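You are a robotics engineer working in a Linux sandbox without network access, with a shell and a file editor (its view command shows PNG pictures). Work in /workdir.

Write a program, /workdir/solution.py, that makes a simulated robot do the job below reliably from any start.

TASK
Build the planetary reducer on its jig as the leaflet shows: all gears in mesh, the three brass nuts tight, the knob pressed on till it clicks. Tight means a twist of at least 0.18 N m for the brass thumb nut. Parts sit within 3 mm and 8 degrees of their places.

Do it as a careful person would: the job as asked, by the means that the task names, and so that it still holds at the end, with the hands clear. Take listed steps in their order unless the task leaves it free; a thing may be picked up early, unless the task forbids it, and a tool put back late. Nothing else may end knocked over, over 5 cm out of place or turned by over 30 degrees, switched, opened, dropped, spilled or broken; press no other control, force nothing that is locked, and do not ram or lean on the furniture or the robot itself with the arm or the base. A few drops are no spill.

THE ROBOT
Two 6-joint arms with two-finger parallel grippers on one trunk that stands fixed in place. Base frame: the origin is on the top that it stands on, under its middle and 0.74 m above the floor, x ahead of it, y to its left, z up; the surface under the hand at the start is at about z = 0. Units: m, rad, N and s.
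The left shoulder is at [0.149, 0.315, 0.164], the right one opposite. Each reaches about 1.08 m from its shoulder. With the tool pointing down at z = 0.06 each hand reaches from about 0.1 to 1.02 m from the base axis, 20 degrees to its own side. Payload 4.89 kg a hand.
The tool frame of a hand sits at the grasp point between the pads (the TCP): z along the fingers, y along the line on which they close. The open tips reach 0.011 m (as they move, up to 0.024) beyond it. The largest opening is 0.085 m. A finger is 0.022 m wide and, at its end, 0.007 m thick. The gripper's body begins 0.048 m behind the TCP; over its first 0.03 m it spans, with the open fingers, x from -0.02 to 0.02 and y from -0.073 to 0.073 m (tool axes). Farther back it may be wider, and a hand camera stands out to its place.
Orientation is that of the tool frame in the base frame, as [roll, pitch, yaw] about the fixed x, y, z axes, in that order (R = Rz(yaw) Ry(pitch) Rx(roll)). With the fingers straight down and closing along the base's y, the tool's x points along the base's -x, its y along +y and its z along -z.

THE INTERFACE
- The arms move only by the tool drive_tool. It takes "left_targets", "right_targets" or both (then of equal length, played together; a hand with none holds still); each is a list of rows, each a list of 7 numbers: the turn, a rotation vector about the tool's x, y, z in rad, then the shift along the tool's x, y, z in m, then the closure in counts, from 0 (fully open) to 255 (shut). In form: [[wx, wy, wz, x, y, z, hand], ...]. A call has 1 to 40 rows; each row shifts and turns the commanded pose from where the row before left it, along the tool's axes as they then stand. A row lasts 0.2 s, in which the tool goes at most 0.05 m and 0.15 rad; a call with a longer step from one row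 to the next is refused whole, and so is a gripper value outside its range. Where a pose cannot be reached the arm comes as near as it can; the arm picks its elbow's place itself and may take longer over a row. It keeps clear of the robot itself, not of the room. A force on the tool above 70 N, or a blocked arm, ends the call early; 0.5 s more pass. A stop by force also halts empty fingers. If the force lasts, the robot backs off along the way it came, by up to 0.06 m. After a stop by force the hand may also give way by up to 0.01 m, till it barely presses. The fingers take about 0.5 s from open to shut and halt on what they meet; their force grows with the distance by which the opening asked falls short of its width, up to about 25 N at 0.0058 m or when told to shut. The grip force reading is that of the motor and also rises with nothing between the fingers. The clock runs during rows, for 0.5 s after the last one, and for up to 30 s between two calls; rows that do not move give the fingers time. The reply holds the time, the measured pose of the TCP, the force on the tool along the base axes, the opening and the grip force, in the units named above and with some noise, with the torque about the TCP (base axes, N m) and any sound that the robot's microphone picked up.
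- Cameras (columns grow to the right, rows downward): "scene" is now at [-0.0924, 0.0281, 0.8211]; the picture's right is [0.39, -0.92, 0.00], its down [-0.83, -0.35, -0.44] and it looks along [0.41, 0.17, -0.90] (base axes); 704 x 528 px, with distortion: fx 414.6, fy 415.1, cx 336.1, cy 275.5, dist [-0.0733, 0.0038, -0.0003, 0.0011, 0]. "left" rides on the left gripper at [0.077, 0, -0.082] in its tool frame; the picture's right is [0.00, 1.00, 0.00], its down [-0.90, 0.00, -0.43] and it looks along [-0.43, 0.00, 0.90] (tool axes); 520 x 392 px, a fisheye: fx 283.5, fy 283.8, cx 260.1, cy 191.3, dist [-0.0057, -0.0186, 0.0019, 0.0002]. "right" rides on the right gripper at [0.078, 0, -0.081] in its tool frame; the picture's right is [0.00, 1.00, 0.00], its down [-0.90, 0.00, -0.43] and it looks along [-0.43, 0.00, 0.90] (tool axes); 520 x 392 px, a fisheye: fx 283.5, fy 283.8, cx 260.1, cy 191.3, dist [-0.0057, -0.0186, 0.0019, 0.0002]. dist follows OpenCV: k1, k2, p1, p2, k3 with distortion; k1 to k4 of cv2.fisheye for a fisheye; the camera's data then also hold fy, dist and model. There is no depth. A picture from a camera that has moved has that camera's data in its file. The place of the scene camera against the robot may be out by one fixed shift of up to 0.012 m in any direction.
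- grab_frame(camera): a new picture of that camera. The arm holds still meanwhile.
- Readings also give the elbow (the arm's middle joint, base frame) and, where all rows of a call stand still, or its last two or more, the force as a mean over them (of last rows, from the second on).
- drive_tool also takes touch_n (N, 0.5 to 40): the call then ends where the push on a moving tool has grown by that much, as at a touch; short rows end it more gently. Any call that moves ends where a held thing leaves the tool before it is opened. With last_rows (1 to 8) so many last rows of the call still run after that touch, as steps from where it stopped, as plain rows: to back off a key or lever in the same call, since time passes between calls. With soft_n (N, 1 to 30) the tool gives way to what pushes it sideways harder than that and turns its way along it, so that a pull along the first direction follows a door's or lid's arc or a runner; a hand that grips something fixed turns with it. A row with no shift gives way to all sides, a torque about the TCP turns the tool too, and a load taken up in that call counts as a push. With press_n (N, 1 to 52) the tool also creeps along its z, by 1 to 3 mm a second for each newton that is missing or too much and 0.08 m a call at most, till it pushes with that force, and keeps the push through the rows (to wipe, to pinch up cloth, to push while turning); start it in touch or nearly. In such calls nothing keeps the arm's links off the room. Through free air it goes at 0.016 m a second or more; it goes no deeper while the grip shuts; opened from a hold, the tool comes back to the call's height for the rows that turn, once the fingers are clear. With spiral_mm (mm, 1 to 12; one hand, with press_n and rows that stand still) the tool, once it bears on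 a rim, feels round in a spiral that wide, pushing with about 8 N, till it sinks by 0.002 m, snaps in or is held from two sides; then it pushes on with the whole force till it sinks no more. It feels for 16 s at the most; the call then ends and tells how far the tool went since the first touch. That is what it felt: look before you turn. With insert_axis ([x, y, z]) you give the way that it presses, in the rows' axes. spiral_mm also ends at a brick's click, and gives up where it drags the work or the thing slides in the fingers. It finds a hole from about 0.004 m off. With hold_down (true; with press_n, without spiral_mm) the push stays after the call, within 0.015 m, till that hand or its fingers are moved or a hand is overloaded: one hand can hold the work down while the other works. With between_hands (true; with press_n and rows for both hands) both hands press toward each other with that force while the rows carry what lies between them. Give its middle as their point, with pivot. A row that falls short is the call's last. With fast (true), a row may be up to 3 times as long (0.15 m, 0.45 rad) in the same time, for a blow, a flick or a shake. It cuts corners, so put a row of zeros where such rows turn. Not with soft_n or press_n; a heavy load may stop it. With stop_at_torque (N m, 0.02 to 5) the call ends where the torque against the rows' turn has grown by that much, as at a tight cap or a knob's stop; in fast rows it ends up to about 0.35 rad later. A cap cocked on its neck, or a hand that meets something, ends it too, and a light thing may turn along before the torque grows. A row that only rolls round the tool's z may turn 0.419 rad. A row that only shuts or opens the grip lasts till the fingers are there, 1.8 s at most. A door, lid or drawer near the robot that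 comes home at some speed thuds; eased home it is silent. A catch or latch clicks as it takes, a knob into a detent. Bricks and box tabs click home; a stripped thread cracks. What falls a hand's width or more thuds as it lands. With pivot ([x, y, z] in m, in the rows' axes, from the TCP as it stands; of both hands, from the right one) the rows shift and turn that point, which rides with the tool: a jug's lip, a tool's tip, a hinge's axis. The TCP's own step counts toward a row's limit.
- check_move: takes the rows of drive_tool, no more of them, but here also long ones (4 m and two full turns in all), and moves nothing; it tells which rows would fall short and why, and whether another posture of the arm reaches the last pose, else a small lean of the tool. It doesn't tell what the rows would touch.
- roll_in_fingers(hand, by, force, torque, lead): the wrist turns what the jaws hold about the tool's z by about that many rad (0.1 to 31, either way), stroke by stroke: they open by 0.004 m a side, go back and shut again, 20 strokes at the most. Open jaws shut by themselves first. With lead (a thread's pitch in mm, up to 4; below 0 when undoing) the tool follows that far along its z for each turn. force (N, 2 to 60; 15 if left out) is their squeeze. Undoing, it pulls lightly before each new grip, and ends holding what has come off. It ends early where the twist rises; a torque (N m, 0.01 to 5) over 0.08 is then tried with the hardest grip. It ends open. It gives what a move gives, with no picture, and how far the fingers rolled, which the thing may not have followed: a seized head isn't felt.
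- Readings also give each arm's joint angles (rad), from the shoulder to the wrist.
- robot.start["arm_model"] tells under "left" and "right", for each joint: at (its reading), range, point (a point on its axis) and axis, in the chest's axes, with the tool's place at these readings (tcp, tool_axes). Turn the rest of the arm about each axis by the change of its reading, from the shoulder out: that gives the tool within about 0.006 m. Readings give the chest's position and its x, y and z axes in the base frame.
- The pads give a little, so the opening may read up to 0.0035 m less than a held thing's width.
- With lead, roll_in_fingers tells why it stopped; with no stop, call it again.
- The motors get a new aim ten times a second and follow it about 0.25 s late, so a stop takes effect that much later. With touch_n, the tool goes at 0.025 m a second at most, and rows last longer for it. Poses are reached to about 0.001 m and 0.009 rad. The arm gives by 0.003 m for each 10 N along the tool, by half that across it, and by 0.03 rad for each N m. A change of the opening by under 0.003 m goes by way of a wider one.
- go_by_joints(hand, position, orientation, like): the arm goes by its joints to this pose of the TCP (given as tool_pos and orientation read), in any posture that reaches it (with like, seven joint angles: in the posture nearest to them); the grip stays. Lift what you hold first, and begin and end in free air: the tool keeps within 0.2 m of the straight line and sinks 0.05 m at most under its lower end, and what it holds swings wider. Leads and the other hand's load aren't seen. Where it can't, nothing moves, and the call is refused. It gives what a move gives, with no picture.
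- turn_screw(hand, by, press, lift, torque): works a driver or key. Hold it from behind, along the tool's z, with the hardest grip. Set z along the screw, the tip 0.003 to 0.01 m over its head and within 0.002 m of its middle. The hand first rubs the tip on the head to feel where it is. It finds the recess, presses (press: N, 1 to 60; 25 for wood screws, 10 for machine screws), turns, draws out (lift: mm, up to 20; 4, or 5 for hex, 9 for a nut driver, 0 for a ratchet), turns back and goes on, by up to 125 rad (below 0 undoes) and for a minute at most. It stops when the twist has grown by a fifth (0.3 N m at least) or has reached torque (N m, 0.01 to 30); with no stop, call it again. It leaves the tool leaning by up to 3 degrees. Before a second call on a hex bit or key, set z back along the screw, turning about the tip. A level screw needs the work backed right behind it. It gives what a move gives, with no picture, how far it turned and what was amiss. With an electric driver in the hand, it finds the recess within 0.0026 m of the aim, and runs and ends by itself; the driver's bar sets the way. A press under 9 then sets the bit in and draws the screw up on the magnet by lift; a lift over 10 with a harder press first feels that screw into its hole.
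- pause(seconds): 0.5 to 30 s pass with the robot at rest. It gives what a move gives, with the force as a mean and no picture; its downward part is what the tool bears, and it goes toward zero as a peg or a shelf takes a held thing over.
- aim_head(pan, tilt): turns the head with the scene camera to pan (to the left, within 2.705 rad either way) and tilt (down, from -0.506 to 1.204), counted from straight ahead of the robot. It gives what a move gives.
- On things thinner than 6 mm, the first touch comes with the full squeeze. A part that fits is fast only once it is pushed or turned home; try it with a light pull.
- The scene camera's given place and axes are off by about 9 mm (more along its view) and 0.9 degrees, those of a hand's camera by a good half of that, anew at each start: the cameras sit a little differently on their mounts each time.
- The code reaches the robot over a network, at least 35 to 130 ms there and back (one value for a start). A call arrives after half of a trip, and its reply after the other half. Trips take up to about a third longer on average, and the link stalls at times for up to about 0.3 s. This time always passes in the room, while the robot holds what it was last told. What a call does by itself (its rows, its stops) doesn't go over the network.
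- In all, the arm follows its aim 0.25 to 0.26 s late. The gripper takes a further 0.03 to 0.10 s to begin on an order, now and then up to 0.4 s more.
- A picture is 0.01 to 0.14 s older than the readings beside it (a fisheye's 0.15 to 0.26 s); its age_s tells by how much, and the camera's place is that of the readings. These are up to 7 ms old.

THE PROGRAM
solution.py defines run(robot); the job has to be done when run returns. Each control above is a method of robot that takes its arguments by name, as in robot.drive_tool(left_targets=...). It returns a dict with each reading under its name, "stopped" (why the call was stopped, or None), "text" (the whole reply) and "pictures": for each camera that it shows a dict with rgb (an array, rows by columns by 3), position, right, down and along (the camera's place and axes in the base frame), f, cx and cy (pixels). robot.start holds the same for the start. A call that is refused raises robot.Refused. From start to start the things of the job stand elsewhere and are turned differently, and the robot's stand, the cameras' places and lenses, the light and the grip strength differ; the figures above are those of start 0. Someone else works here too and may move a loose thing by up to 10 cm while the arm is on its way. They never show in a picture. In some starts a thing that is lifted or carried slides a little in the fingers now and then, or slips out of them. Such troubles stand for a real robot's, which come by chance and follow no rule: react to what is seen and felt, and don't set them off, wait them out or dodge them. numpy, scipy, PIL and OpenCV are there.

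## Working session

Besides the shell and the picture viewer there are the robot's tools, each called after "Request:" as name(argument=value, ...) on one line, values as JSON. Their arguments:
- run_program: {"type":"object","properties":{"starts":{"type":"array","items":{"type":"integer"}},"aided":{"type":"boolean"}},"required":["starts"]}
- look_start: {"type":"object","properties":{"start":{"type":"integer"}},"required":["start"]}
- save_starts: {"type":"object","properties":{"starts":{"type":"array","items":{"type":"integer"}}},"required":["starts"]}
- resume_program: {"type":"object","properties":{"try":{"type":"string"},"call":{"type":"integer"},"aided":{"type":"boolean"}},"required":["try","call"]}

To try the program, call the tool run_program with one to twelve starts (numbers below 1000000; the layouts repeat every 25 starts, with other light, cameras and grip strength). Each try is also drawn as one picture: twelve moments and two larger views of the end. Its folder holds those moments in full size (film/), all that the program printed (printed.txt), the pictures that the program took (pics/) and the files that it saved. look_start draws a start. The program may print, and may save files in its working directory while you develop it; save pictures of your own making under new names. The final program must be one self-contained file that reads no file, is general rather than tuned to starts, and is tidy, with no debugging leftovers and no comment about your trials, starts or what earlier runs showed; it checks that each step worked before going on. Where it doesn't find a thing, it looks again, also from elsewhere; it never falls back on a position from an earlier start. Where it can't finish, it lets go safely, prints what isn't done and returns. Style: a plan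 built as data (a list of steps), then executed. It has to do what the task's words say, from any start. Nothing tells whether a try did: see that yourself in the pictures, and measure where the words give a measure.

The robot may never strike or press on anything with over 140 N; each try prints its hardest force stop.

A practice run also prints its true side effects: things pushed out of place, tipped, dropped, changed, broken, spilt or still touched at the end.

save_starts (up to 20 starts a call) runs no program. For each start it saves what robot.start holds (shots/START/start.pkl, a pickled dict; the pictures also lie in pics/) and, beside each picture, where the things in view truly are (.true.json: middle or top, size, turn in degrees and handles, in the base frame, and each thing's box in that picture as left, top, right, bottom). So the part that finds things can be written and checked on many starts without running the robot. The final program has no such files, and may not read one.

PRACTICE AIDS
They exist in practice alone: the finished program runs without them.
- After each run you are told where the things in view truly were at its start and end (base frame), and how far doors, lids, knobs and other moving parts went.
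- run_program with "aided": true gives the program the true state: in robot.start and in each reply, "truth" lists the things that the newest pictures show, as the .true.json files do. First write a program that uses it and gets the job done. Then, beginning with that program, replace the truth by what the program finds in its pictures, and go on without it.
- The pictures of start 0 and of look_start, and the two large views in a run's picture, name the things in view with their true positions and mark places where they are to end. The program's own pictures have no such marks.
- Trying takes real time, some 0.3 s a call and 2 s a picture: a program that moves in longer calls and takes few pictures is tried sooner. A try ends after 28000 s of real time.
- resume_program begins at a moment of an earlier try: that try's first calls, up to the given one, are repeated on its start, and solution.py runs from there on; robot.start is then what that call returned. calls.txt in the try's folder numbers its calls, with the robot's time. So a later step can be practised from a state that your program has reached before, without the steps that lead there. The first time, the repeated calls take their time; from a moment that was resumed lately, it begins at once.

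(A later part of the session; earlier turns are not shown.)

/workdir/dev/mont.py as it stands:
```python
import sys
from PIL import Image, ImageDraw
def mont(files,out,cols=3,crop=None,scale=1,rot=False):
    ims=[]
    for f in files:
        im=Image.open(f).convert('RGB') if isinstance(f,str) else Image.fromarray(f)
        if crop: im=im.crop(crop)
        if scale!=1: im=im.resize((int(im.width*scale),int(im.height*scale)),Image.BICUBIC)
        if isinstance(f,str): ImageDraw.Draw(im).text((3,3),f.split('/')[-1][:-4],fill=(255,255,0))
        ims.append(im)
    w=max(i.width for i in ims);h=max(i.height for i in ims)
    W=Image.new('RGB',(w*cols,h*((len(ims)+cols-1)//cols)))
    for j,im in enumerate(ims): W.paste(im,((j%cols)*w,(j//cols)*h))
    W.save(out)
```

```bash
cd /workdir && cat dev/src/6_scout.py dev/src/7_handle.py
```

```text
# ---------------------------------------------------------------- finding things

SURVEY = [("left", 0.38, 0.42, 1.57, 0.0), ("left", 0.38, 0.50, 1.57, 0.3), ("left", 0.28, 0.52, 2.2, 0.3),
          ("right", 0.33, -0.33, 1.57, 0.0), ("right", 0.33, -0.13, 1.57, 0.0), ("right", 0.33, 0.07, 1.57, 0.0),
          ("right", 0.33, 0.27, 1.57, 0.0), ("right", 0.24, 0.10, 2.7, 0.1)]
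SURVEY_HEIGHT = 0.3
RECOGNISED = 0.62


class Scout:
    """Looks over the bench with both hand cameras."""

    def __init__(self, robot):
        self.left, self.right = Arm(robot, "left"), Arm(robot, "right")
        self.left.other, self.right.other = self.right, self.left
        body = np.vstack([self.left.balls(), self.right.balls()])
        free = (body[:, :2] + body[:, 3:]).max(0) + 0.015
        feet = np.array([[*self.left.chain.base, 0.085], [*self.right.chain.base, 0.085], [0, 0, 0, 0.05]])
        self.bench = Bench(np.maximum(free, self.left.chain.base[:2] + [0.5, 0.2]), feet)
        self.left.bench = self.right.bench = self.bench

    def look_at(self, target, radius, distance, arms=None, yaw=None, ignore=None):
        """A picture of the target and the arm that took it, from near yaw if that is given."""
        sights = target + radius * heading(np.arange(8) * TAU / 8)
        options = []
        for rank, arm in enumerate(arms or (self.right, self.left)):
            for way in np.arange(16) * TAU / 16:
                turn = abs(wrap(way - (arm.aim.yaw + np.pi if yaw is None else yaw)))
                for lean, extra in ((0.0, 0.0), (0.0, 0.05), (0.3, 0.0), (0.3, 0.06), (0.55, 0.06)):
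                    pose = arm.viewpoint(target, way, lean, distance + extra, -0.12)
                    ray = rod_balls(target + 0.02 * UP, pose.apply(CAMERA_IN_TOOL), min(radius, 0.015), 12)
                    hidden = max(0.0, -self.bench.gaps(ray, ignore).min())
                    cost = rank + (0.1 if yaw is None else 1) * turn + 3 * lean + 10 * extra + 80 * hidden
                    options.append((cost, arm, pose))
        for _, arm, pose in sorted(options, key=lambda option: option[0]):
            view = arm.look_from(pose, sights)
            if view:
                return arm, view
        raise Blocked(f"no camera can be brought over {np.round(target[:2], 2)}")

    def survey(self):
        """Maps the bench from above, finds the jig and calibrates both cameras on it."""
        shots = self.sweep()
        for jig in sorted((part for part in self.bench.parts if part.kind == "jig"), key=lambda part: -part.merit):
            try:
                shots += self.calibrate(self.right, jig.pose.p, (0.0, 1.6, 3.1, -1.6))
                break
            except Trouble:
                continue
        else:
            raise Trouble("the jig was not found")
        self.bench.parts = [part for part in self.bench.parts if part is not jig]
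        shots += self.calibrate(self.left, self.bench.jig.p, (-1.6, 0.0, 1.6))
        self.bench.forget()
        for arm, view in shots:
            view.set_mount(arm.mount)
            self.bench.take_in(view)
        self.bench.mapped = True

    def calibrate(self, arm, place, yaws):
        """Finds how the camera sits on its mount from pictures of the jig, and the jig too at first."""
        shape, known = SHAPES["jig"], self.bench.jig
        views = [self.look_at(place + 0.03 * UP + aside * heading(yaw + TAU / 4), 0.05, 0.23, [arm], yaw)[1]
                 for yaw, aside in zip(yaws, (0.05, -0.06, -0.05, 0.06))]
        turns = [known.yaw] if known else Plan(views[0]).squareness(place) + np.arange(4) * TAU / 4
        loose = np.array([0.004, 0.004, 0.005, 0.01, 0.01, 0.03])

        def rough_fit(view, turn):
            starts = [Pose.level(*place[:2], z, turn) for z in (-0.014, -0.007, 0, 0.007, 0.014)]
            return likeliest(fit([view], shape, search(view, shape, spins(shape, start, 0.02), 0.02), loose, spans=(4, 3, 2))
                             for start in starts)

        turn = likeliest(rough_fit(view, turn) for view in views[:2] for turn in turns).pose.yaw
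        fits = [rough_fit(view, turn) for view in views]
        marks = np.vstack([0.09 * heading(THIRDS + 1), STUD_RADIUS * heading(THIRDS) + STUD_TOP * UP])
        seen = [view.project(f.pose.apply(marks)) for view, f in zip(views, fits)]

        def jig_pose(values):
            return Pose.level(values[6], values[7], 0, values[8])

        def misses(values):
            for view in views:
                view.set_mount(values[:6])
            gaps = [(view.project(jig_pose(values).apply(marks)) - pixels).ravel() for view, pixels in zip(views, seen)]
            return np.concatenate(gaps + [values[:6] / 0.01])

        values = least_squares(misses, [0] * 6 + [*place[:2], fits[0].pose.yaw], loss="soft_l1", x_scale=0.01).x
        arm.mount = values[:6].copy()
        result = fit(views, shape, jig_pose(values), ON_BENCH, mount=arm.mount)
        note("calib", arm.name, np.round(arm.mount * 1000, 1), np.round(result.pose.p, 4), round(result.pose.yaw, 4), round(result.support, 2), np.round([f.support for f in fits], 2))  # DEV
        if result.support < 0.45:
            arm.mount = np.zeros(6)
            raise Trouble(f"the {arm.name} camera could not be calibrated on the jig")
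        self.bench.jig = known or result.pose
        return [(arm, view) for view in views]

    def examine(self, part, view):
        """Fits the part's outline in a close picture; a part that is not there leaves the list."""
        screens = [(SHAPES["jig"], self.bench.jig)]
        fits = {kind: recognise(view, kind, part.middle, 0.004 if part.known else 0.015, screens) for kind in part.may_be}
        kind = max(fits, key=lambda kind: fits[kind].support)
        found = fits[kind].support > RECOGNISED
        note("examine", part.kind, round(part.merit, 2), part.pose.p, {k: round(float(f.support), 2) for k, f in fits.items()}, *([fits[kind].pose.p, np.degrees([fits[kind].pose.yaw, fits[kind].pose.tilt])] if found else []))  # DEV
        self.bench.parts.remove(part)
        self.bench.take_in(view)
        if found:
            part.kind, part.pose, part.merit, part.known = kind, fits[kind].pose, 1.0, True
            self.bench.confirm(part)
        return found

    def find(self, kind):
        """A loose part of this kind, as just seen from close by.  Looks from elsewhere till one turns up."""
        def doubt(part):
            unsure = max(0.0, SURE - part.merit)
            return tries(part) + 3 * unsure + 0.3 * (part.kind != kind) + 0.3 * norm(part.pose.p - self.bench.jig.p)

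        def tries(part):
            return sum(norm(part.middle - place) < 0.02 for place in looked)

        looked = []
        for sweep in range(3):
            for _ in range(7):
                parts = [part for part in self.bench.parts if kind in part.may_be and tries(part) < 2
                         and part.merit > 0.5 - 0.08 * sweep and self.bench.tall_gap(part.pose.p) > -0.01]
                if not parts:
                    break
                part = min(parts, key=doubt)
                yaw = self.right.aim.yaw if tries(part) else None
                looked.append(part.middle)
                try:
                    _, view = self.look_at(part.middle, SHAPES[kind].radius, 0.17, yaw=yaw, ignore=part)
                    if not self.examine(part, view) and part.merit > SURE:
                        self.look_round(part.middle)
                    elif part in self.bench.parts and part.kind == kind:
                        return part
                except Blocked:
                    continue
            if sweep < 2:
                self.sweep(0.04 * sweep)
        raise Trouble(f"no {kind} was found")

    def look_round(self, place):
        """Takes in the bench round a place from higher up."""
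        self.bench.take_in(self.look_at(place * [1, 1, 0], 0.05, 0.3)[1])

    def sweep(self, aside=0.0):
        """Pictures of the bench from above, each with the arm that took it."""
        shots = []
        for name, x, y, yaw, lean in SURVEY:
            arm = getattr(self, name)
            view = arm.look_from(Pose(np.array([x - aside, y + aside, SURVEY_HEIGHT]), pointing_down(yaw, lean)))
            if view:
                self.bench.take_in(view)
                shots.append((arm, view))
        return shots


# ---------------------------------------------------------------- taking parts up

@dataclass
class Grip:
    """How a kind is held: the fingertips' height on it, its width there and the opening to come with.

    The fingers' middle is radius from the part's axis, at one of the spots round it,
    with the tool turned from there by one of the yaws (both in degrees).
    """
    tip: float
    width: float
    clear: float
    radius: float = 0.0
    spots: tuple = (0,)
    yaws: tuple = tuple(range(0, 120, 15))

    def holds(self):
        """Tool poses in the part's frame."""
        height = (self.tip + tip_reach(self.width)) * UP
        return [Pose(self.radius * heading(spot) + height, pointing_down(spot + yaw))
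                for third in THIRDS for spot in np.radians(self.spots) + third for yaw in np.radians(self.yaws)]


GRIPS = {
    "housing": Grip(0.007, 0.0087, 0.019, 0.0397, (40, 60, 80), (-90, 90)),
    "ring": Grip(0.009, 0.0109, 0.021, 0.0386, (45, 55, 65, 75), (-90, 90)),
    "cover": Grip(0.0008, 0.0188, 0.030, 0.056, (0,), (0, 180)),
    "bearing": Grip(0.0065, 0.032, 0.042),
    "output carrier": Grip(0.0222, 0.0584, 0.068),
    "middle carrier": Grip(0.014, 0.0584, 0.068),
    "planet": Grip(0.007, 0.026, 0.036, yaws=(15, 45, 75, 105)),
    "sun": Grip(0.0145, 0.010, 0.020),
    "nut": Grip(0.007, 0.0256, 0.036),
    "knob": Grip(0.004, 0.0298, 0.040),
}
HOVER = 0.045
IN_FINGERS = np.array([0.001, 0.001, 0.0002, 0.004, 0.004, 0.05])
SLID = np.array([0.004, 0.004, 0.004, 0.08, 0.08, 0.2])


def filled(shape, pose):
    """Balls that fill a shape at this pose."""
    cells = np.unique(np.round(shape.rims[:, :3] / 0.008), axis=0) * 0.008
    return np.column_stack([pose.apply(cells), np.full(len(cells), 0.005)])


def backed(tool, by):
    """The tool pose drawn back along its fingers."""
    return tool.shifted(-by * tool.R[:, 2])


def roominess(room):
    return min(room[1], 0.008) + 0.1 * min(room[0], 0.04)


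def nearest_alike(pose, period, other):
    """The pose turned about its own axis, by whole periods or freely, to be nearest to the other."""
    turn = (pose.inverse() @ other).yaw
    return pose @ Pose.level(0, 0, 0, period * np.round(turn / period) if period else turn)


class Handler(Scout):
    """Takes parts up and sets them down; held is the pose of the part in the tool's frame."""

    def __init__(self, robot):
        super().__init__(robot)
        self.kind = self.held = None

    def grasps(self, arm, part):
        """The holds by which the arm can take the part, as (merit, hold), the best first."""
        grip, found = GRIPS[part.kind], []
        for hold in grip.holds():
            grasp = part.pose @ hold
            balls = hand_balls(grip.width)
            if (grasp.apply(balls[:, :3])[:, 2] - balls[:, 3]).min() < 0 or abs(grasp.R[2, 1]) > 0.27:
                continue
            room = arm.room_for([backed(grasp, HOVER), grasp], grip.clear, part, -0.002)
            if room:
                turn = abs(wrap(grasp.yaw - arm.aim.yaw))
                found.append((roominess(room) - 0.0005 * turn - 0.005 * abs(grasp.R[2, 1]), hold))
        return sorted(found, key=lambda grasp: -grasp[0])

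    def best_seat(self, arm, kind, held, seats):
        """Of seats that are alike to the part, the one with most room for the hand, as (merit, seat)."""
        found = [(-1, None)]
        for seat in seats:
            goal = seat @ held.inverse()
            poses = [goal.shifted((STUD_TOP + 0.03 - seat.p[2]) * UP), goal]
            room = arm.room_for(poses, GRIPS[kind].clear, self.bench.jig)
            if room:
                roll = abs(arm.chain.inverse(poses)[0, 5])
                found.append((roominess(room) - 0.0005 * roll, seat))
        return max(found, key=lambda option: option[0])

    def pick(self, arm, part, hold):
        """Takes the part by this hold, after a last look, and lifts it."""
        grip = GRIPS[part.kind]
        grasp = part.pose @ hold
        arm.set_opening(grip.clear)
        arm.go(backed(grasp, HOVER), [grasp], part)
        if not self.examine(part, arm.look()):
            raise Trouble(f"the {part.kind} has been moved")
        seen = nearest_alike(part.pose, SHAPES[part.kind].period, grasp @ hold.inverse())
        grasp = seen @ hold
        if not arm.room_for([grasp], grip.clear, part, -0.002):
            raise Trouble(f"the fingers have no room round the {part.kind}")
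        over = SHAPES[part.kind].height - grip.tip + 0.002
        if arm.settle(backed(grasp, over)) and arm.settle(grasp, touch=4):
            arm.set_opening(0)
        note("grip", part.kind, arm.width, (arm.at.inverse() @ seen).p * 1000, hold.inverse().p * 1000)  # DEV
        if arm.opening or abs(arm.width - grip.width + 0.0005) > 0.003:
            arm.set_opening(grip.clear)
            arm.settle(backed(grasp, HOVER))
            part.known = False
            raise Trouble(f"the fingers missed the {part.kind}")
        self.kind, self.held = part.kind, arm.at.inverse() @ seen
        self.held.p[1] = hold.inverse().p[1]
        self.bench.take_away(part)
        arm.rise(HOVER)
        arm.rest()
        return self.measure(arm)

    def measure(self, arm):
        """Looks how the part lies in the fingers; tells whether that is known well enough to put it in.

        One picture gives a large part's distance, but not that of a small one that has slid.
        """
        shape, view = SHAPES[self.kind], arm.look()
        expected = arm.at @ self.held
        if arm.width < GRIPS[self.kind].width - 0.005:
            raise Slipped(f"the {self.kind} is no longer in the fingers")
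        found = search(view, shape, spins(shape, expected, min(shape.period / 2, 0.1)), 0.007)
        firm, loose = fit([view], shape, expected, IN_FINGERS), fit([view], shape, found, SLID)
        moved = fit([view], shape, found, IN_FINGERS)
        for f in (firm, moved, loose): d = arm.at.inverse() @ f.pose; note("in hand", f.support, (d.p - self.held.p) * 1000, np.degrees(Rotation.from_matrix(d.R @ self.held.R.T).as_rotvec()))  # DEV
        slid = loose.support > firm.support + 0.2 or norm(firm.pose.p - expected.p) > 0.0018
        self.held = arm.at.inverse() @ (loose if slid else firm).pose
        arm.cargo = filled(shape, self.held)
        return not slid or shape.radius > 0.025

    def let_go(self, arm):
        arm.set_opening(GRIPS[self.kind].clear)
        arm.cargo, self.held = arm.cargo[:0], None

    def look_for_dropped(self, arm):
        """Looks over the bench below the hand that lost its part."""
        below = (arm.at @ self.held).p * [1, 1, 0]
        self.let_go(arm)
        arm.rise(max(0.01, 0.16 - arm.at.p[2]))
        self.look_round(below)

    def free_spot(self, arm, kind, held):
        """A pose on the bare bench, well within the right arm's reach, at which the arm can set the part down."""
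        points = np.column_stack([GRID[::8, ::8].reshape(-1, 3), np.zeros(GRID[::8, ::8, 0].size)])
        room = np.minimum(self.bench.gaps(points), ball_gaps(points, self.bench.feet) - 0.04) - SHAPES[kind].radius
        reach = norm(points[:, :2] - self.right.chain.base[:2])
        cost = 0.1 * norm(points[:, :3] - arm.at.p) - np.minimum(room, 0.04)
        usable = np.flatnonzero((room > 0.008) & (reach > 0.35) & (reach < 0.8) & (points[:, 0] > 0.12))
        for point in points[sorted(usable, key=lambda index: cost[index])[:60]]:
            for turn in sorted(np.arange(-6, 6) * TAU / 12, key=abs):
                spot = Pose.level(*point[:2], 0, (arm.at @ held).yaw + turn)
                goal = spot @ held.inverse()
                room = arm.room_for([goal.shifted(2 * HOVER * UP), goal], GRIPS[kind].clear, self.bench.jig)
                if room and room[1] > 0.006:
                    return spot
        raise Trouble(f"there is no free spot for the {kind}")

    def set_down(self, arm):
        """Stands the held part on a free spot."""
        spot = self.free_spot(arm, self.kind, self.held)
        arm.go((spot @ self.held.inverse()).shifted(HOVER * UP), [spot @ self.held.inverse()], self.bench.jig)
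        self.measure(arm)
        goal = spot @ self.held.inverse()
        if arm.settle(goal.shifted(0.004 * UP), touch=4):
            arm.move(goal.shifted(-0.004 * UP), step=0.001, touch_n=2.5, **STEADY)
        self.let_go(arm)
        arm.rise(HOVER)
        self.bench.note(Part(self.kind, spot))
        self.bench.update()

    def relay(self, part):
        """Moves a part that lies far off or awkwardly to a free spot, with whichever arm can take it."""
        for arm in (self.right, self.left):
            for _, hold in self.grasps(arm, part)[:1]:
                self.pick(arm, part, hold)
                self.set_down(arm)
                return
        raise Trouble(f"neither hand can take the {part.kind}")
```

```bash
cd /workdir && cat dev/src/8_build.py dev/src/2_vision.py
```

```text
# ---------------------------------------------------------------- building

@dataclass
class Step:
    """One part of the leaflet: where it goes and how.

    on names what places it round the jig's axis; number counts the stud or pin.
    seat is the height of its underside when home, entry that at which it first meets the stack.
    """
    kind: str
    on: str
    seat: float
    entry: float
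    number: int = 0
    push: float = 3.0
    finish: str = "release"


PLAN = [
    Step("housing", "studs", 0.014, STUD_TOP),
    Step("bearing", "axis", 0.018, 0.0245, push=8),
    Step("output carrier", "axis", 0.0098, 0.0315, push=8),
    Step("ring", "studs", 0.031, STUD_TOP),
    *[Step("planet", "pin", 0.0372, 0.050, number, 6, "push_home") for number in range(3)],
    Step("middle carrier", "planets", 0.0372, 0.0492, push=6),
    Step("ring", "studs", 0.050, STUD_TOP),
    *[Step("planet", "pin", 0.0562, 0.069, number, 6, "push_home") for number in range(3)],
    Step("sun", "planets", 0.0562, 0.0682, push=6),
    Step("cover", "studs", 0.069, 0.0895, push=2),
    *[Step("nut", "stud", 0.077, STUD_TOP, number, 4, "screw_down") for number in range(3)],
    Step("knob", "axis", 0.079, 0.0895, push=6, finish="click_on"),
]
CENTRED = ("housing", "bearing", "output carrier", "middle carrier", "sun")
NUDGES = [(1, 0), (0, 1), (-1, 0), (0, -1), (1, -1), (1, 1), (-1, 1), (-1, -1), (0, 0),
          (2, 0), (0, 2), (-2, 0), (0, -2), (0, 0)]
TWISTS = [2, -2, 4, -4, 6, -6, 8, -8, 10, -10, 12, -12, 15, -15]


class Builder(Handler):
    """Carries out the steps; stack lists the (kind, pose) of what is on the jig."""

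    def __init__(self, robot):
        super().__init__(robot)
        self.stack = []

    def carrier_turn(self):
        """How far the topmost carrier's pins are turned from the studs."""
        pose = [pose for kind, pose in self.stack if "carrier" in kind][-1]
        return wrap(pose.yaw - self.bench.jig.yaw, TAU / 3)

    def seats(self, step):
        """All poses in which the part is home."""
        middle, yaw = self.bench.jig.p, self.bench.jig.yaw
        if step.on == "stud":
            middle = middle + STUD_RADIUS * heading(yaw + THIRDS[step.number])
        elif step.on != "studs":
            middle = np.mean([pose.p for kind, pose in self.stack if kind in CENTRED][-3:], axis=0)
        if step.on == "pin":
            middle = middle + PIN_RADIUS * heading(yaw + THIRDS[step.number] + self.carrier_turn())
            yaw += TOOTH / 2 - 2 * self.carrier_turn()
        elif step.on == "planets":
            yaw += wrap(4 * self.carrier_turn(), TOOTH)
        period = SHAPES[step.kind].period or TAU / 12
        return [Pose.level(*middle[:2], step.seat, yaw + turn) for turn in np.arange(0, TAU - 0.01, period)]

    def fetch(self, step):
        """Takes a part for this step into the right hand, by a hold that suits its seat."""
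        for _ in range(3):
            part, best_merit, best = self.find(step.kind), 0.0, None
            for merit, hold in self.grasps(self.right, part):
                if merit > best_merit + 0.0005:
                    merit = min(merit, self.best_seat(self.right, step.kind, hold.inverse(), self.seats(step))[0])
                    if merit > best_merit:
                        best_merit, best = merit, hold
            note("hold merit", best_merit)  # DEV
            if best:
                if self.pick(self.right, part, best):
                    return
                self.set_down(self.right)
            else:
                self.relay(part)
        raise Trouble(f"no hold on the {step.kind} suits its seat")

    def present(self, step):
        """Brings the part over its seat and measures it there; returns the seat."""
        arm = self.right
        _, seat = self.best_seat(arm, step.kind, self.held, self.seats(step))
        if not seat:
            raise Trouble(f"the hand has no room at the seat of the {step.kind}")
        over = seat.at_height(max(STUD_TOP, self.bench.stack_top) + 0.02)
        arm.go(over @ self.held.inverse(), [seat @ self.held.inverse()], self.bench.jig)
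        if not self.measure(arm):
            raise Trouble(f"the {step.kind} has slid in the fingers")
        return seat

    def height(self):
        """Of the held part's underside."""
        return (self.right.at @ self.held).p[2]

    def sink(self, force, floor):
        """Lets the part sink under a light push till it stops or is down to the floor."""
        while self.height() > floor:
            before = self.height()
            self.right.rest(int(np.clip((before - floor) / (0.0004 * force), 3, 20)), press_n=force)
            note("pressed", self.height() * 1000, self.right.force)  # DEV
            if self.height() > before - 0.0004:
                return

    def feel_for(self, seat, trials, force):
        """Tries small (x, y, twist) offsets from the seat under a light push; returns the one that lets the part on."""
        arm, top = self.right, self.height()
        for x, y, twist in trials:
            trial = seat.shifted([x * NOTCH, y * NOTCH, 0]).spun(np.radians(twist))
            goal = trial.at_height(self.height()) @ self.held.inverse()
            goal.p[:] = arm.aim.p + np.round((goal.p - arm.aim.p) / NOTCH) * NOTCH * [1, 1, 0]
            arm.play(line(arm.aim, goal, turn=0.06) + [goal] * 2, press_n=force)
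            note("felt", x, y, twist, self.height() * 1000, arm.force, arm.torque)  # DEV
            if self.height() < top - 0.001:
                return trial
        return None

    def insert(self, step, seat):
        """Lowers the part till it is as far in as the fingers can take it; returns its seat as felt."""
        arm = self.right
        home = step.seat + {"push_home": 0.0075, "screw_down": 0.0085, "click_on": 0.008}.get(step.finish, 0.0012)
        arm.settle(seat.at_height(step.entry + 0.002) @ self.held.inverse(), self.held.p)
        note("aimed", ((arm.at @ self.held).p - seat.p) * 1000, np.degrees(wrap((arm.at @ self.held).yaw - seat.yaw)))  # DEV
        for _ in range(4):
            self.sink(min(step.push, 3), step.seat - 0.003)
            if self.height() > home and step.push > 3:
                self.sink(step.push, step.seat - 0.003)
            if self.height() < home:
                note("in", ((arm.at @ self.held).p - seat.p) * 1000, np.degrees(wrap((arm.at @ self.held).yaw - seat.yaw)))  # DEV
                return seat
            if step.on in ("pin", "planets") and self.height() > step.entry - 0.001:
                trials = [(0, 0, twist) for twist in TWISTS]
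            else:
                trials = [(x, y, 0) for x, y in NUDGES]
            seat = self.feel_for(seat, trials, min(step.push, 4))
            if not seat:
                break
        raise Trouble(f"the {step.kind} does not go in")

    def release(self, step, seat):
        self.let_go(self.right)

    def push_home(self, step, seat):
        """The fingers cannot follow a planet into the ring: they let it slide on and press it with their tips."""
        arm, top = self.right, step.seat + SHAPES[step.kind].height
        self.let_go(arm)
        arm.rise(0.012)
        arm.set_opening(0)
        inward = (self.bench.jig.p - seat.p) * [1, 1, 0] / PIN_RADIUS
        arm.settle(Pose(seat.p + 0.003 * inward, arm.aim.R).at_height(top + 0.008 + tip_reach(0)))
        arm.rest(8, press_n=5)
        note("planet top", (arm.at.p[2] - tip_reach(0)) * 1000, arm.force)  # DEV
        arm.rise(0.01)
        arm.opening = GRIPS[step.kind].clear

    def screw_down(self, step, seat):
        arm = self.right
        for _ in range(4):
            arm.read(self.robot.roll_in_fingers(hand="right", by=31, force=15, torque=0.25, lead=1.0))
            arm.aim = arm.at
            note("rolled", self.height() * 1000)  # DEV
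            if self.height() < step.seat + 0.001:
                break
        self.let_go(arm)

    def click_on(self, step, seat):
        arm = self.right
        for force in (15, 25, 35, 45):
            arm.rest(5, press_n=force)
            note("knob", force, self.height() * 1000)  # DEV
            if "click" in arm.said:
                break
        self.let_go(arm)

    def check(self, step, seat):
        """Looks at the part just put in and adds it to the stack."""
        arm, shape = self.right, SHAPES[step.kind]
        arm.rise(max(0.135, step.seat + 0.075) - arm.at.p[2])
        arm.rest()
        view = arm.look()
        screens = [(SHAPES["jig"], self.bench.jig)] + [(SHAPES[kind], pose) for kind, pose in self.stack[-5:]]
        result = fit([view], shape, seat, np.array([0.001, 0.001, 0.0002, 0.004, 0.004, 0.1]), screens)
        note("check", result.support, (result.pose.p - seat.p) * 1000, np.degrees([result.pose.tilt, wrap(result.pose.yaw - seat.yaw)]))  # DEV
        pose = Pose.level(*result.pose.p[:2], step.seat, result.pose.yaw)
        if step.kind == "planet":
            index = max(index for index, (kind, _) in enumerate(self.stack) if "carrier" in kind)
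            turn = -wrap(pose.yaw - self.bench.jig.yaw - TOOTH / 2 + 2 * self.carrier_turn(), TOOTH) / 2
            self.stack[index] = self.stack[index][0], self.stack[index][1].spun(turn)
            note("carrier turn", np.degrees(self.carrier_turn()))  # DEV
        self.stack.append((step.kind, pose))
        self.bench.stack_top = max(self.bench.stack_top, step.seat + shape.height)
# ---------------------------------------------------------------- pictures

def in_sight(eye, points, balls, margin=0.0):
    """Which points no ball hides from the eye; margin widens the balls by that angle."""
    rays, centres = points - eye, balls[:, :3] - eye
    length = norm(rays)[:, None]
    ahead = np.clip(rays @ centres.T / length, 0, None)
    miss = (centres * centres).sum(1) - ahead ** 2 - (balls[:, 3] + margin * ahead) ** 2
    return ~((miss < 0) & (ahead < length) & (norm(centres) > 0.06)).any(1)


class View:
    """A hand camera's picture.  mount corrects the camera's given place (shift, turn)."""

    def __init__(self, picture, mount, tool, balls):
        self.picture, self.tool, self.balls = picture, tool, balls
        self.rgb = picture["rgb"].astype(np.float32)
        self.tone = cv2.GaussianBlur(np.sqrt(self.rgb + 6), (0, 0), 0.6)
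        axes = np.array([picture["right"], picture["down"], picture["along"]], float).T
        self.given = Pose(np.array(picture["position"], float), Rotation.from_matrix(axes).as_matrix())
        self.set_mount(mount)

    def set_mount(self, mount):
        self.camera = self.given @ Pose(mount[:3], turned(mount[3:]))

    def project(self, points):
        local = (points - self.camera.p) @ self.camera.R
        off_axis = norm(local[..., :2]) + 1e-12
        angle = np.arctan2(off_axis, local[..., 2])
        bent = angle * np.polyval([*self.picture["dist"][::-1], 1], np.minimum(angle, 1.3) ** 2)
        focal = np.array([self.picture["f"], self.picture["fy"]])
        return local[..., :2] * (bent / off_axis)[..., None] * focal + [self.picture["cx"], self.picture["cy"]]

    def shows(self, points, margin=0.0):
        """Which points lie within the picture and are not behind the robot."""
        pixels = self.project(points)
        size = np.array(self.rgb.shape[1::-1])
        seen = (((pixels > 4) & (pixels < size - 5)).all(-1)
                & (norm(pixels - size / 2) < 0.54 * size[0]))
        seen[seen] = in_sight(self.camera.p, points[seen], self.balls, margin)
        return seen

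    def sample(self, image, pixels):
        pixels = pixels.astype(np.float32)
        return cv2.remap(image, pixels[..., 0], pixels[..., 1], cv2.INTER_LINEAR)

    def contrast(self, pixels, normals):
        """How sharply the colour changes across an edge at these pixels."""
        return norm(self.sample(self.tone, pixels + 0.75 * normals)
                    - self.sample(self.tone, pixels - 0.75 * normals))

    def edges(self, shape, pose, screens=()):
        """The shape's visible edge points (own frame), their pixels, normals and outline flags.

        screens are (shape, pose) pairs that may stand in the way.
        """
        points, along, outline = shape.edges(pose.inverse().apply(self.camera.p))
        points += np.maximum(MAT - pose.apply(points)[:, 2:], 0) * pose.R[2]
        placed = pose.apply(points)
        seen = self.shows(placed)
        for screen, at in screens:
            into = at.inverse()
            seen &= ~screen.covers(into.apply(placed), into.apply(self.camera.p))
        pixels = self.project(placed[seen])
        ahead = self.project(pose.apply(points[seen] + 0.0002 * along[seen])) - pixels
        normals = ahead[:, ::-1] * [1, -1] / (norm(ahead)[:, None] + 1e-12)
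        return points[seen], pixels, normals, outline[seen]

    def trace(self, shape, pose, span, screens=()):
        """For each visible edge point, the sharpest edge within span pixels and its weight."""
        points, pixels, normals, outline = self.edges(shape, pose, screens)
        if len(points) < 12:
            raise Trouble("the part is hidden from the camera")
        offsets = np.arange(-span - 0.5, span + 0.51, 0.5)
        sharp = self.contrast(pixels[:, None] + offsets[:, None] * normals[:, None], normals[:, None])
        before, peak, after = sharp[:, :-2], sharp[:, 1:-1], sharp[:, 2:]
        merit = np.where((peak >= before) & (peak > after), peak, 0) * np.exp(-(offsets[1:-1] / span) ** 2)
        best = np.arange(len(points)), merit.argmax(1)
        bend = np.minimum(before[best] - 2 * peak[best] + after[best], -1e-6)
        offset = offsets[1:-1][best[1]] + np.clip(0.25 * (before[best] - after[best]) / bend, -0.25, 0.25)
        weight = np.clip((peak[best] - FAINT_EDGE) / FAINT_EDGE, 0, 1) * (merit[best] > 0)
        return Trace(points, pixels + offset[:, None] * normals, normals, offset, weight, outline)


FAINT_EDGE = 0.2
Trace = namedtuple("Trace", "points pixels normals offset weight outline")
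Fit = namedtuple("Fit", "pose support")


def spins(shape, pose, turn=None):
    """The pose turned about the shape's own axis, in small steps up to turn either way."""
    turn = shape.period / 2 if turn is None else turn
    count = 1 + 2 * int(np.ceil(turn * shape.radius / 0.0013))
    return [pose @ Pose.level(0, 0, 0, angle) for angle in np.linspace(-turn, turn, count)]


def search(view, shape, trials, span, screens=()):
    """The trial pose and level shift within span that put the shape's outline on edges."""
    step = 1.3 * norm(trials[0].p - view.camera.p) / view.picture["f"]
    grid = np.arange(-np.ceil(span / step), np.ceil(span / step) + 1) * step
    shifts = np.array([(x, y, 0) for x in grid for y in grid])
    best, best_score = trials[0], -1
    for trial in trials:
        points, _, normals, outline = view.edges(shape, trial, screens)
        pick = np.flatnonzero(outline)[::1 + outline.sum() // 150]
        if len(pick) < 12:
            continue
        sharp = view.contrast(view.project(trial.apply(points[pick]) + shifts[:, None]), normals[pick])
        scores = (sharp / (sharp + 4 * FAINT_EDGE)).mean(1)
        if scores.max() > best_score:
            best, best_score = trial.shifted(shifts[scores.argmax()]), scores.max()
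    return best


def fit(views, shape, pose, freedom, screens=(), mount=None, spans=(3, 2, 1.5, 1.5)):
    """Refines a pose on the edges in the views.

    freedom is how far it is likely off: three shifts and three turns, in the base's axes.
    With mount, that camera correction is refined too, in place.
    """
    scale = np.concatenate([freedom, np.zeros(6) if mount is None else [0.01] * 3 + [0.015] * 3])
    free = scale > 0
    first_mount = None if mount is None else mount.copy()

    def settle(values):
        change = np.zeros(12)
        change[free] = values * scale[free]
        if mount is not None:
            mount[:] = first_mount + change[6:]
            for view in views:
                view.set_mount(mount)
        return Pose(pose.p + change[:3], turned(change[3:6]) @ pose.R)

    def misses(values):
        placed = settle(values)
        gaps = [((view.project(placed.apply(t.points)) - t.pixels) * t.normals).sum(1)
                for view, t in zip(views, traces)]
        gaps = np.concatenate(gaps)
        return np.concatenate([trust * np.sign(gaps) * np.sqrt(np.log1p((gaps / 0.5) ** 2)), values])

    values = np.zeros(free.sum())
    for span in spans:
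        placed = settle(values)
        traces = [view.trace(shape, placed, span, screens) for view in views]
        trust = 0.5 * np.sqrt(np.concatenate([t.weight * np.where(t.outline, 1, 0.4) for t in traces]))
        values = least_squares(misses, values, max_nfev=10, ftol=1e-4).x
    placed = settle(values)
    return Fit(placed, min(support(view, shape, placed, screens) for view in views))


def likeliest(fits):
    return max(fits, key=lambda fit: fit.support)


def support(view, shape, pose, screens=()):
    """The share of the shape's outline that the picture bears out."""
    trace = view.trace(shape, pose, 1.5, screens)
    return np.mean((trace.weight * (np.abs(trace.offset) < 0.9))[trace.outline])


ON_BENCH = np.array([0.003, 0.003, 0, 0, 0, 0.1])
TOPPLED = np.array([0.003, 0.003, 0.0005, 0.05, 0.05, 0.1])
RESTS = {"output carrier": (43,)}  # tilts, in degrees, at which a kind comes to rest when it falls over


def resting(shape, middle, tilt, toward):
    """The pose of a shape that lies on the bench with its axis tilted toward a heading."""
    axes = turned(toward * UP) @ turned([0, tilt, 0])
    origin = middle - axes[:, 2] * shape.height / 2
    return Pose(origin, axes).at_height(-(shape.rims[:, :3] @ axes[2]).min())


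def recognise(view, kind, middle, span, screens):
    """The best fit of a kind that stands or lies on the bench within span of a place."""
    shape = SHAPES[kind]
    try:
        start = search(view, shape, spins(shape, Pose.level(*middle[:2], 0)), span, screens)
        fits = [fit([view], shape, start, ON_BENCH, screens)]
        for tilt in np.radians(RESTS.get(kind, ()) if fits[0].support < 0.8 else ()):
            trials = [resting(shape, middle, tilt, toward) for toward in np.arange(36) * TAU / 36]
            start = search(view, shape, trials, span, screens)
            start = search(view, shape, spins(shape, start), 0.002, screens)
            fits.append(fit([view], shape, start, TOPPLED, screens, spans=(4, 3, 2, 1.5)))
    except Trouble:
        return Fit(None, 0.0)
    return likeliest(fits)
```

```bash
cd /workdir && cat dev/src/3a_spotting.py dev/lib.py dev/mock.py dev/lg dev/py; ls runs; ls runs/020_start7
```

```text
# ---------------------------------------------------------------- spotting parts by colour

# Bounds on the logarithms of red / green, blue / green and green, each against the bench's.
COLOURS = {
    "bench": ((-0.11, 0.085), (-0.11, 0.09), (-1.1, 0.9)),
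    "dark": ((0.06, 0.27), (-0.05, 0.25), (-4.0, -0.3)),
    "black": ((0.03, 0.3), (-0.15, 0.3), (-4.0, -0.55)),
    "grey": ((0.09, 0.3), (-0.03, 0.2), (-0.9, 0.9)),
    "reddish": ((0.17, 1.5), (-0.15, 0.25), (-2.5, 0.9)),
    "orange": ((0.5, 1.5), (-1.2, -0.05), (-2.0, 0.6)),
    "brass": ((0.15, 0.52), (-1.5, -0.3), (-2.0, 0.9)),
    "yellow": ((0.15, 0.45), (-4.0, -0.6), (-0.6, 0.9)),
    "green": ((-2.0, -0.2), (-1.5, -0.08), (-1.5, 0.6)),
}
# Colour, inner and outer radius and height of the face that a kind turns up; large kinds first.
# A sun gear passes for a nut and a toppled carrier for a knob until they are seen from close by.
FACES = {
    "jig": ("dark", 0.016, 0.066, 0.012),
    "cover": ("yellow", 0.007, 0.044, 0.006),
    "housing": ("grey", 0.010, 0.044, 0.015),
    "middle carrier": ("green", 0.005, 0.0295, 0.017),
    "output carrier": ("black", 0.005, 0.0295, 0.025),
    "ring": ("dark", 0.035, 0.044, 0.017),
    "planet": ("orange", 0.005, 0.0125, 0.010),
    "bearing": ("reddish", 0.008, 0.015, 0.011),
    "nut": ("brass", 0.004, 0.013, 0.012),
    "knob": ("black", 0.0, 0.015, 0.015),
}
ALIKE = {"nut": ["sun"], "knob": ["output carrier"]}
SURE = 0.76
CELL = 0.002
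CORNER = np.array([-0.12, -0.6])
GRID = np.stack(np.meshgrid(np.arange(-0.12, 0.9, CELL), np.arange(-0.6, 1.1, CELL), [MAT],
                            indexing="ij"), -1)[:, :, 0]


def against_bench(view):
    """The picture's colours as COLOURS counts them; the commonest greenish one is the bench's."""
    red, green, blue = np.log(cv2.GaussianBlur(view.rgb, (0, 0), 0.8) + 4).transpose(2, 0, 1)
    colours = np.dstack([red - green, blue - green, green])
    some = colours[::2, ::2].reshape(-1, 3)
    some = some[(some[:, 0] + some[:, 1] < -0.18) & (np.abs(some[:, :2] + 0.17).max(1) < 0.27) & (some[:, 2] > 3.6)]
    if len(some) < 100:
        raise Trouble("the picture shows no bench")
    counts, reds, blues = np.histogram2d(some[:, 0], some[:, 1], bins=36)
    i, j = np.unravel_index(cv2.GaussianBlur(counts, (0, 0), 1).argmax(), counts.shape)
    return colours - np.median(some[norm(some[:, :2] - [reds[i], blues[j]]) < 0.06], axis=0)


def has_colour(colours, name):
    return cv2.inRange(colours, *zip(*COLOURS[name])) > 0


class Plan:
    """A picture laid flat on the bench's grid."""

    def __init__(self, view):
        self.eye = view.camera.p
        reach = 1.2 * self.eye[2]
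        first, last = (np.maximum((self.eye[:2] + side - CORNER) / CELL, 0).astype(int) for side in (-reach, reach))
        self.window = np.s_[first[0]:last[0], first[1]:last[1]]
        self.points = GRID[self.window]
        self.colours = view.sample(against_bench(view), view.project(self.points))
        coarse = view.shows(self.points[1::3, 1::3], 0.02)
        self.seen = cv2.resize(coarse.astype(np.uint8), self.points.shape[1::-1]) > 0
        self.seen &= norm(self.points[..., :2] - self.eye[:2]) < reach
        self.bare = self.seen & has_colour(self.colours, "bench")

    def outline(self, centre, radius, height, bottom=0.0):
        """The cells that an upright cylinder hides."""
        mask = np.zeros(self.seen.shape, np.uint8)
        for z in np.linspace(bottom, height, 4):
            scale = self.eye[2] / (self.eye[2] - z)
            cell = (self.eye + scale * (centre - self.eye) - self.points[0, 0]) / CELL
            cv2.circle(mask, (int(16 * cell[1]), int(16 * cell[0])), int(16 * scale * radius / CELL), 1, -1, shift=4)
        return mask > 0

    def share(self, mask, inner, outer):
        """The mask's share of a ring round each cell."""
        steps = np.arange(-int(outer / CELL), int(outer / CELL) + 1) * CELL
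        radii = np.hypot(steps, steps[:, None])
        ring = ((radii >= inner) & (radii <= outer)).astype(np.float32)
        return cv2.filter2D(mask.astype(np.float32), -1, ring / ring.sum(), borderType=cv2.BORDER_CONSTANT)

    def squareness(self, place):
        """How a dark square plate at this place is turned, within a quarter turn."""
        dark = cv2.GaussianBlur(has_colour(self.colours, "dark").astype(np.float32), (0, 0), 2)
        along_x, along_y = np.gradient(dark)
        slopes = (along_x + 1j * along_y)[self.outline(place, 0.09, JIG_TOP) & self.seen]
        return np.angle(np.sum(slopes ** 4)) / 4

    def place_of(self, point, height):
        """Where a thing stands whose face at this height hides this point of the bench."""
        return (point + (self.eye - point) * height / self.eye[2]) * [1, 1, 0]

    def spot(self, kind):
        """Yields the place and merit of what has this kind's face and bare bench around it."""
        colour, inner, outer, height = FACES[kind]
        scale = self.eye[2] / (self.eye[2] - height)
        coloured = has_colour(self.colours, colour) & self.seen
        face = self.share(coloured, inner * scale, outer * scale - 0.001)
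        match = face - 0.6 * self.share(coloured, outer * scale + 0.001, outer * scale + 0.008)
        if kind == "ring":
            match -= 0.6 * self.share(~self.bare, 0, inner * scale - 0.008)
        while match.max() > 0.42:
            cell = np.unravel_index(match.argmax(), match.shape)
            place = self.place_of(self.points[cell], height)
            match[self.outline(place, 1.7 * outer, height, height)] = 0
            body = self.outline(place, SHAPES[kind].radius + 0.002, height)
            rim = self.outline(place, SHAPES[kind].radius + 0.012, height) & ~body
            if self.seen[rim].mean() > 0.5:
                rim &= self.seen
                merit = min(face[cell] + 0.1, 1) * (0.2 + 0.8 * self.bare[rim].mean() - 1.2 * coloured[rim].mean())
                if merit > SURE:
                    self.seen &= ~self.outline(place, outer + 0.002, height)
                    yield place, float(merit)

    def patches(self, kind):
        """Yields the place and merit of each patch that might be this kind, hemmed in or toppled."""
        colour, inner, outer, height = FACES[kind]
        coloured = (has_colour(self.colours, colour) & self.seen).astype(np.uint8)
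        coloured = cv2.morphologyEx(coloured, cv2.MORPH_OPEN, np.ones((3, 3)))
        _, labels, sizes, middles = cv2.connectedComponentsWithStats(coloured)
        fill = sizes[:, cv2.CC_STAT_AREA] * CELL ** 2 / (np.pi * (outer ** 2 - inner ** 2))
        for label in np.flatnonzero((fill > 0.3) & (fill < 2.6)):
            near, far = (cv2.dilate((labels == label).astype(np.uint8), np.ones((n, n))) for n in (5, 11))
            around = self.bare[far > near].mean()
            if around > 0.4:
                column, row = np.round(middles[label]).astype(int)
                yield self.place_of(self.points[row, column], height), float(SURE * around * min(fill[label] * 2, 1))
import glob,json,os,pickle,sys,time
from PIL import Image
from mont import mont
for _f in sorted(glob.glob('/workdir/dev/src/*.py')): exec(compile(open(_f).read(),_f,'exec'))
_C=np.array([[0,1,0],[-0.9036,0,-0.4284],[-0.4284,0,0.9036]])
def loadpic(path):
    p=json.load(open(path.replace('.png','.json'))); p['rgb']=np.array(Image.open(path).convert('RGB')); return p
def mkview(path,mount=np.zeros(6),width=OPEN):
    p=loadpic(path); A=np.array([p['right'],p['down'],p['along']]); R=Rotation.from_matrix(A.T@_C).as_matrix()
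    tool=Pose(np.array(p['position'])-R@CAMERA_IN_TOOL,R); b=hand_balls(width); b[:,:3]=tool.apply(b[:,:3])
    v=View(p,mount,tool,b); v.path=path; return v
def overlay(v,items,k=4,half=None,g=0.6,size=380,centre=None):
    pts=[];cols=[]
    for it in items:
        try: t=v.trace(it[0],it[1],1.5,*it[2:])
        except Trouble: continue
        pts.append(t.pixels-t.offset[:,None]*t.normals); cols+=[((0,255,255) if o else (255,0,255)) if w>0.5 and abs(d)<0.9 else (255,0,0) for w,d,o in zip(t.weight,t.offset,t.outline)]
    if not pts: return cv2.resize(v.picture['rgb'],(size,size))
    pts=np.vstack(pts); c=(pts.min(0)+pts.max(0))/2; half=half or (pts.max(0)-pts.min(0)).max()/2+10; k=size/2/half
    M=np.array([[k,0,size/2-k*c[0]],[0,k,size/2-k*c[1]]])
    im=cv2.warpAffine((255*(v.rgb/255)**g).astype(np.uint8),M,(size,size),flags=cv2.INTER_CUBIC)
    for p,col in zip(pts,cols): cv2.circle(im,tuple(np.round((p*k+M[:,2])*16).astype(int)),12,col,-1,cv2.LINE_AA,4)
    return im
def contours(views,shape,pose):
    """per (z, radius band) estimate of dr, dz"""
    rows=[]
    for v in views:
        t=v.trace(shape,pose,3)
        e=np.array([np.argmin(norm(shape.rims[:,:3]-q)) for q in t.points]); on=norm(shape.rims[e,:3]-t.points)<1e-9
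        out=np.cross(np.c_[shape.rims[e,3:5],np.zeros(len(e))],UP)
        P=pose.apply(t.points); b=v.project(P)
        jr=((v.project(P+out@pose.R.T*1e-3)-b)*t.normals).sum(1); jz=((v.project(P+pose.R[:,2]*1e-3)-b)*t.normals).sum(1)
        rows.append(np.c_[t.points[:,2],norm(t.points[:,:2]),jr,jz,t.offset,t.weight,t.outline][on])
    return np.vstack(rows)
def report(rows,bands):
    for z in np.unique(rows[:,0]):
        for a,b in zip(bands[:-1],bands[1:]):
            m=rows[(rows[:,0]==z)&(rows[:,1]>=a/1000)&(rows[:,1]<b/1000)&(rows[:,5]>0.5)]
            if len(m)>15:
                s=least_squares(lambda x:np.r_[m[:,2:4]@x-m[:,4],0.3*x],[0,0],loss='cauchy',f_scale=0.3)
                print(f'   z={z*1000:.1f} r {a}-{b}: n={len(m)} grow {s.x[0]:+.2f} dz {s.x[1]:+.2f} res {np.median(np.abs(s.fun)):.2f}')
from scipy.spatial import cKDTree
def tune(make,x0,sets,freedom=None,rounds=4,prior=2.0):
    """sets: list of [views,pose,mount or None]; x in mm"""
    freedom=ON_BENCH if freedom is None else freedom
    x=np.array(x0,float)
    for r in range(rounds):
        S=make(*x/1000); data=[]
        for s in sets:
            s[1]=fit(s[0],S,s[1],freedom,mount=s[2]).pose
            for v in s[0]: data.append((v,s[1],v.trace(S,s[1],3 if r<2 else 1.5),s))
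        def res(S2):
            out=[]
            for v,pose,t,_ in data:
                pts,px,nm,o=v.edges(S2,pose)
                base=t.pixels-t.offset[:,None]*t.normals
                d,i=cKDTree(np.c_[px,nm*3]).query(np.c_[base,t.normals*3])
                out.append(np.where(d<2,((px[i]-base)*nm[i]).sum(1)*np.sign((nm[i]*t.normals).sum(1)),0))
            return np.concatenate(out)
        Jm=np.array([(res(make(*(x+0.2*e)/1000))-res(make(*(x-0.2*e)/1000)))/0.4 for e in np.eye(len(x))]).T
        cols=[]
        for s in sets:
            for k in np.flatnonzero(np.r_[freedom,np.ones(6)*(s[2] is not None)]):
                c=[]
                for v,pose,t,s2 in data:
                    if s2 is not s: c.append(np.zeros(len(t.points))); continue
                    e=np.zeros(12); e[k]=1e-4; b=v.project(pose.apply(t.points))
                    if s[2] is not None: v.set_mount(s[2]+e[6:])
                    c.append(((v.project(Pose(pose.p+e[:3],turned(e[3:6])@pose.R).apply(t.points))-b)*t.normals).sum(1)*10)
                    if s[2] is not None: v.set_mount(s[2])
                cols.append(np.concatenate(c))
        A=np.c_[Jm,np.array(cols).T]; y=np.concatenate([t.offset for _,_,t,_ in data]); w=np.sqrt(np.concatenate([t.weight*np.where(t.outline,1,.4) for _,_,t,_ in data]))
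        s=least_squares(lambda u:np.r_[w*(A@u-y),u/prior],np.zeros(A.shape[1]),loss='cauchy',f_scale=0.4 if r>1 else 1)
        x+=s.x[:len(x)]; print(np.round(x,2),'med',np.median(np.abs(s.fun)).round(3))
    return make(*x/1000)

def loadviews(path,mounts=None):
    out=[]
    for tag,hand,pic,p,R,balls in pickle.load(open(path,'rb')):
        v=View(pic,(mounts or {}).get(hand,np.zeros(6)),Pose(p,R),balls); v.tag,v.hand=tag,hand; out.append(v)
    return out
def save(name,ims,cols):
    ims=list(ims); h=max(i.shape[0] for i in ims); w=max(i.shape[1] for i in ims); rows=-(-len(ims)//cols)
    out=np.zeros((rows*h,cols*w,3),np.uint8)
    for k,i in enumerate(ims):
        if i.ndim==2: i=np.dstack([i]*3)
        out[k//cols*h:k//cols*h+i.shape[0],k%cols*w:k%cols*w+i.shape[1]]=i
    Image.fromarray(out).save(f'/workdir/v/{name}.png')
def gam(a,g=0.6): return (255*(np.clip(a,0,255)/255)**g).astype(np.uint8)
def crop(v,P,half=0.06,size=300,g=0.55):
    c=v.project(np.array([P]))[0]; h=half/norm(np.array(P)-v.camera.p)*v.picture['f']; k=size/2/h
    return cv2.warpAffine(gam(v.rgb,g),np.array([[k,0,size/2-k*c[0]],[0,k,size/2-k*c[1]]]),(size,size),flags=cv2.INTER_CUBIC)
NAMES={'bearing housing':'housing','ball bearing':'bearing','output carrier':'output carrier','middle carrier':'middle carrier','sun gear':'sun','reducer cover':'cover','ring gear':'ring','planet gear':'planet','input knob':'knob','brass thumb nut':'nut'}
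def truth(k):
    T={}
    for f in glob.glob(f'/workdir/shots/{k}/pics/*.true.json'):
        for t in json.load(open(f))['things']:
            c=np.array(t.get('centre') or t.get('top')); T[(t['name'],tuple(np.round(c,3)))]=t
    return T
def drawmap(bench,k=1):
    im=np.where(bench.unknown[...,None],np.where(bench.tall[...,None]<0,[120,40,40],[60,60,60]),[200,220,200]).astype(np.uint8); im=np.ascontiguousarray(im[::-1,::-1]); H,W=im.shape[:2]
    if bench.jig is not None: im[(bench.jig_gap(GRID)<0)[::-1,::-1]]=(0,0,120)
    for p in bench.parts:
        r,c=((p.middle[:2]-CORNER)/CELL); c,r=int(W-1-c),int(H-1-r); col=(0,120,0) if p.merit>SURE else (255,0,255)
        cv2.circle(im,(c,r),int(p.face[2]/CELL),col,1); 
        if p.merit>SURE: cv2.putText(im,p.kind[:3],(c-10,r+4),0,0.4,(200,0,0),1)
    return im[60:,60:]
def closeups(path='/workdir/runs/010_start7/close.pkl'):
    G={}
    for kind,p,hand,m,pic,tp,tR,balls in pickle.load(open(path,'rb')):
        v=View(pic,m,Pose(tp,tR),balls); v.hand=hand; v.mount=m; G.setdefault((kind,*np.round(p[:2],3).tolist()),[]).append(v)
    return G
def loadstate(path):
    import io,zlib,base64
    class U(pickle.Unpickler):
        def persistent_load(s,k): return None if k in('None','ROBOT') else SHAPES[k[6:]] if k.startswith('shape:') else globals()[k]
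    n,obj=U(io.BytesIO(zlib.decompress(base64.b64decode(open('/workdir/runs/'+path).read().split('\n')[1])))).load()
    b=obj[0].bench; b.tall=b.signed_distance(b.tall_mask); b.update(); return obj
def note(*a): pass
def pics(run,hand='right'): return sorted(glob.glob(f'/workdir/runs/{run}/pics/*_{hand}.png'))
from lib import *
class Mock:
    """kinematic stand-in: no contact, blank pictures"""
    class Refused(Exception): pass
    def __init__(s,n):
        s.start=pickle.load(open(f'/workdir/shots/{n}/start.pkl','rb')); s.st=dict(s.start); s.ch={h:Chain(s.start['arm_model'][h]) for h in('left','right')}
        s.pose={h:Pose(np.array(s.start[h+'_tool_pos']),Rotation.from_euler('xyz',s.start[h+'_orientation']).as_matrix()) for h in s.ch}; s.rows=0; s.calls=0
    def drive_tool(s,left_targets=None,right_targets=None,**o):
        s.calls+=1
        for h,rows in (('left',left_targets),('right',right_targets)):
            if rows is None: continue
            assert len(rows)<=40
            for r in rows:
                s.rows+=1
                if norm(np.array(r[3:6]))>0.0501 or norm(np.array(r[:3]))>0.1501: raise s.Refused('long row %s'%np.round(r,3))
                s.pose[h]=s.pose[h]@Pose(np.array(r[3:6]),turned(r[:3]))
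            q=s.ch[h].inverse([s.pose[h]])[0]
            s.st[h+'_tool_pos']=s.pose[h].p; s.st[h+'_orientation']=Rotation.from_matrix(s.pose[h].R).as_euler('xyz'); s.st[h+'_joint angles']=np.insert(q,2,0); s.st[h+'_grip_width']=OPEN*(1-r[6]/255)
        return dict(s.st,stopped=None,text='')
    def grab_frame(s,camera):
        p=dict(s.start['pictures'][camera]); T=s.pose[camera]; A=_C@T.R.T
        p.update(position=T.apply(CAMERA_IN_TOOL),right=A[0],down=A[1],along=A[2]); return dict(s.st,pictures={camera:p})
from lib import _C
#!/bin/bash
# lg [run-prefix] [from-pattern] [maxlines]: compact log
d=$(ls -d /workdir/runs/${1:-0}* | tail -1); sed -n "/${2:-.}/,\$p" $d/log.txt | grep -v ' pic ' | sed 's/  */ /g; s/{right: /{/; s/o\[-\?1[78][0-9.]* /o[/; s/soft_n: 20/S/; s/touch_n: /t/; s/press_n: /P/' | head -${3:-60} | cut -c1-${4:-230}
#!/bin/bash
cd /workdir/dev; PYTHONPATH=/workdir/dev:$PYTHONPATH PYTHONDONTWRITEBYTECODE=1 python3 "$@"
002_start0
003_start0
004_start0
005_start1
006_start2
007_start0
007_start1
007_start10
007_start11
007_start2
007_start3
007_start4
007_start5
007_start6
007_start7
007_start8
007_start9
008_start0
008_start1
008_start10
008_start11
008_start2
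008_start3
008_start4
008_start5
008_start6
008_start7
008_start8
008_start9
009_start7
010_start7
011_start7
012_start7
013_start7
014_start7
015_start7
016_start7
017_start7
018_start7
019_start7
020_start7
calls.txt
film
film.png
log.txt
pics
printed.txt
solution.py
state_4.b64
state_4p.b64
state_5.b64
state_5p.b64
state_6.b64
state_6p.b64
state_7.b64
state_7p.b64
state_8.b64
```

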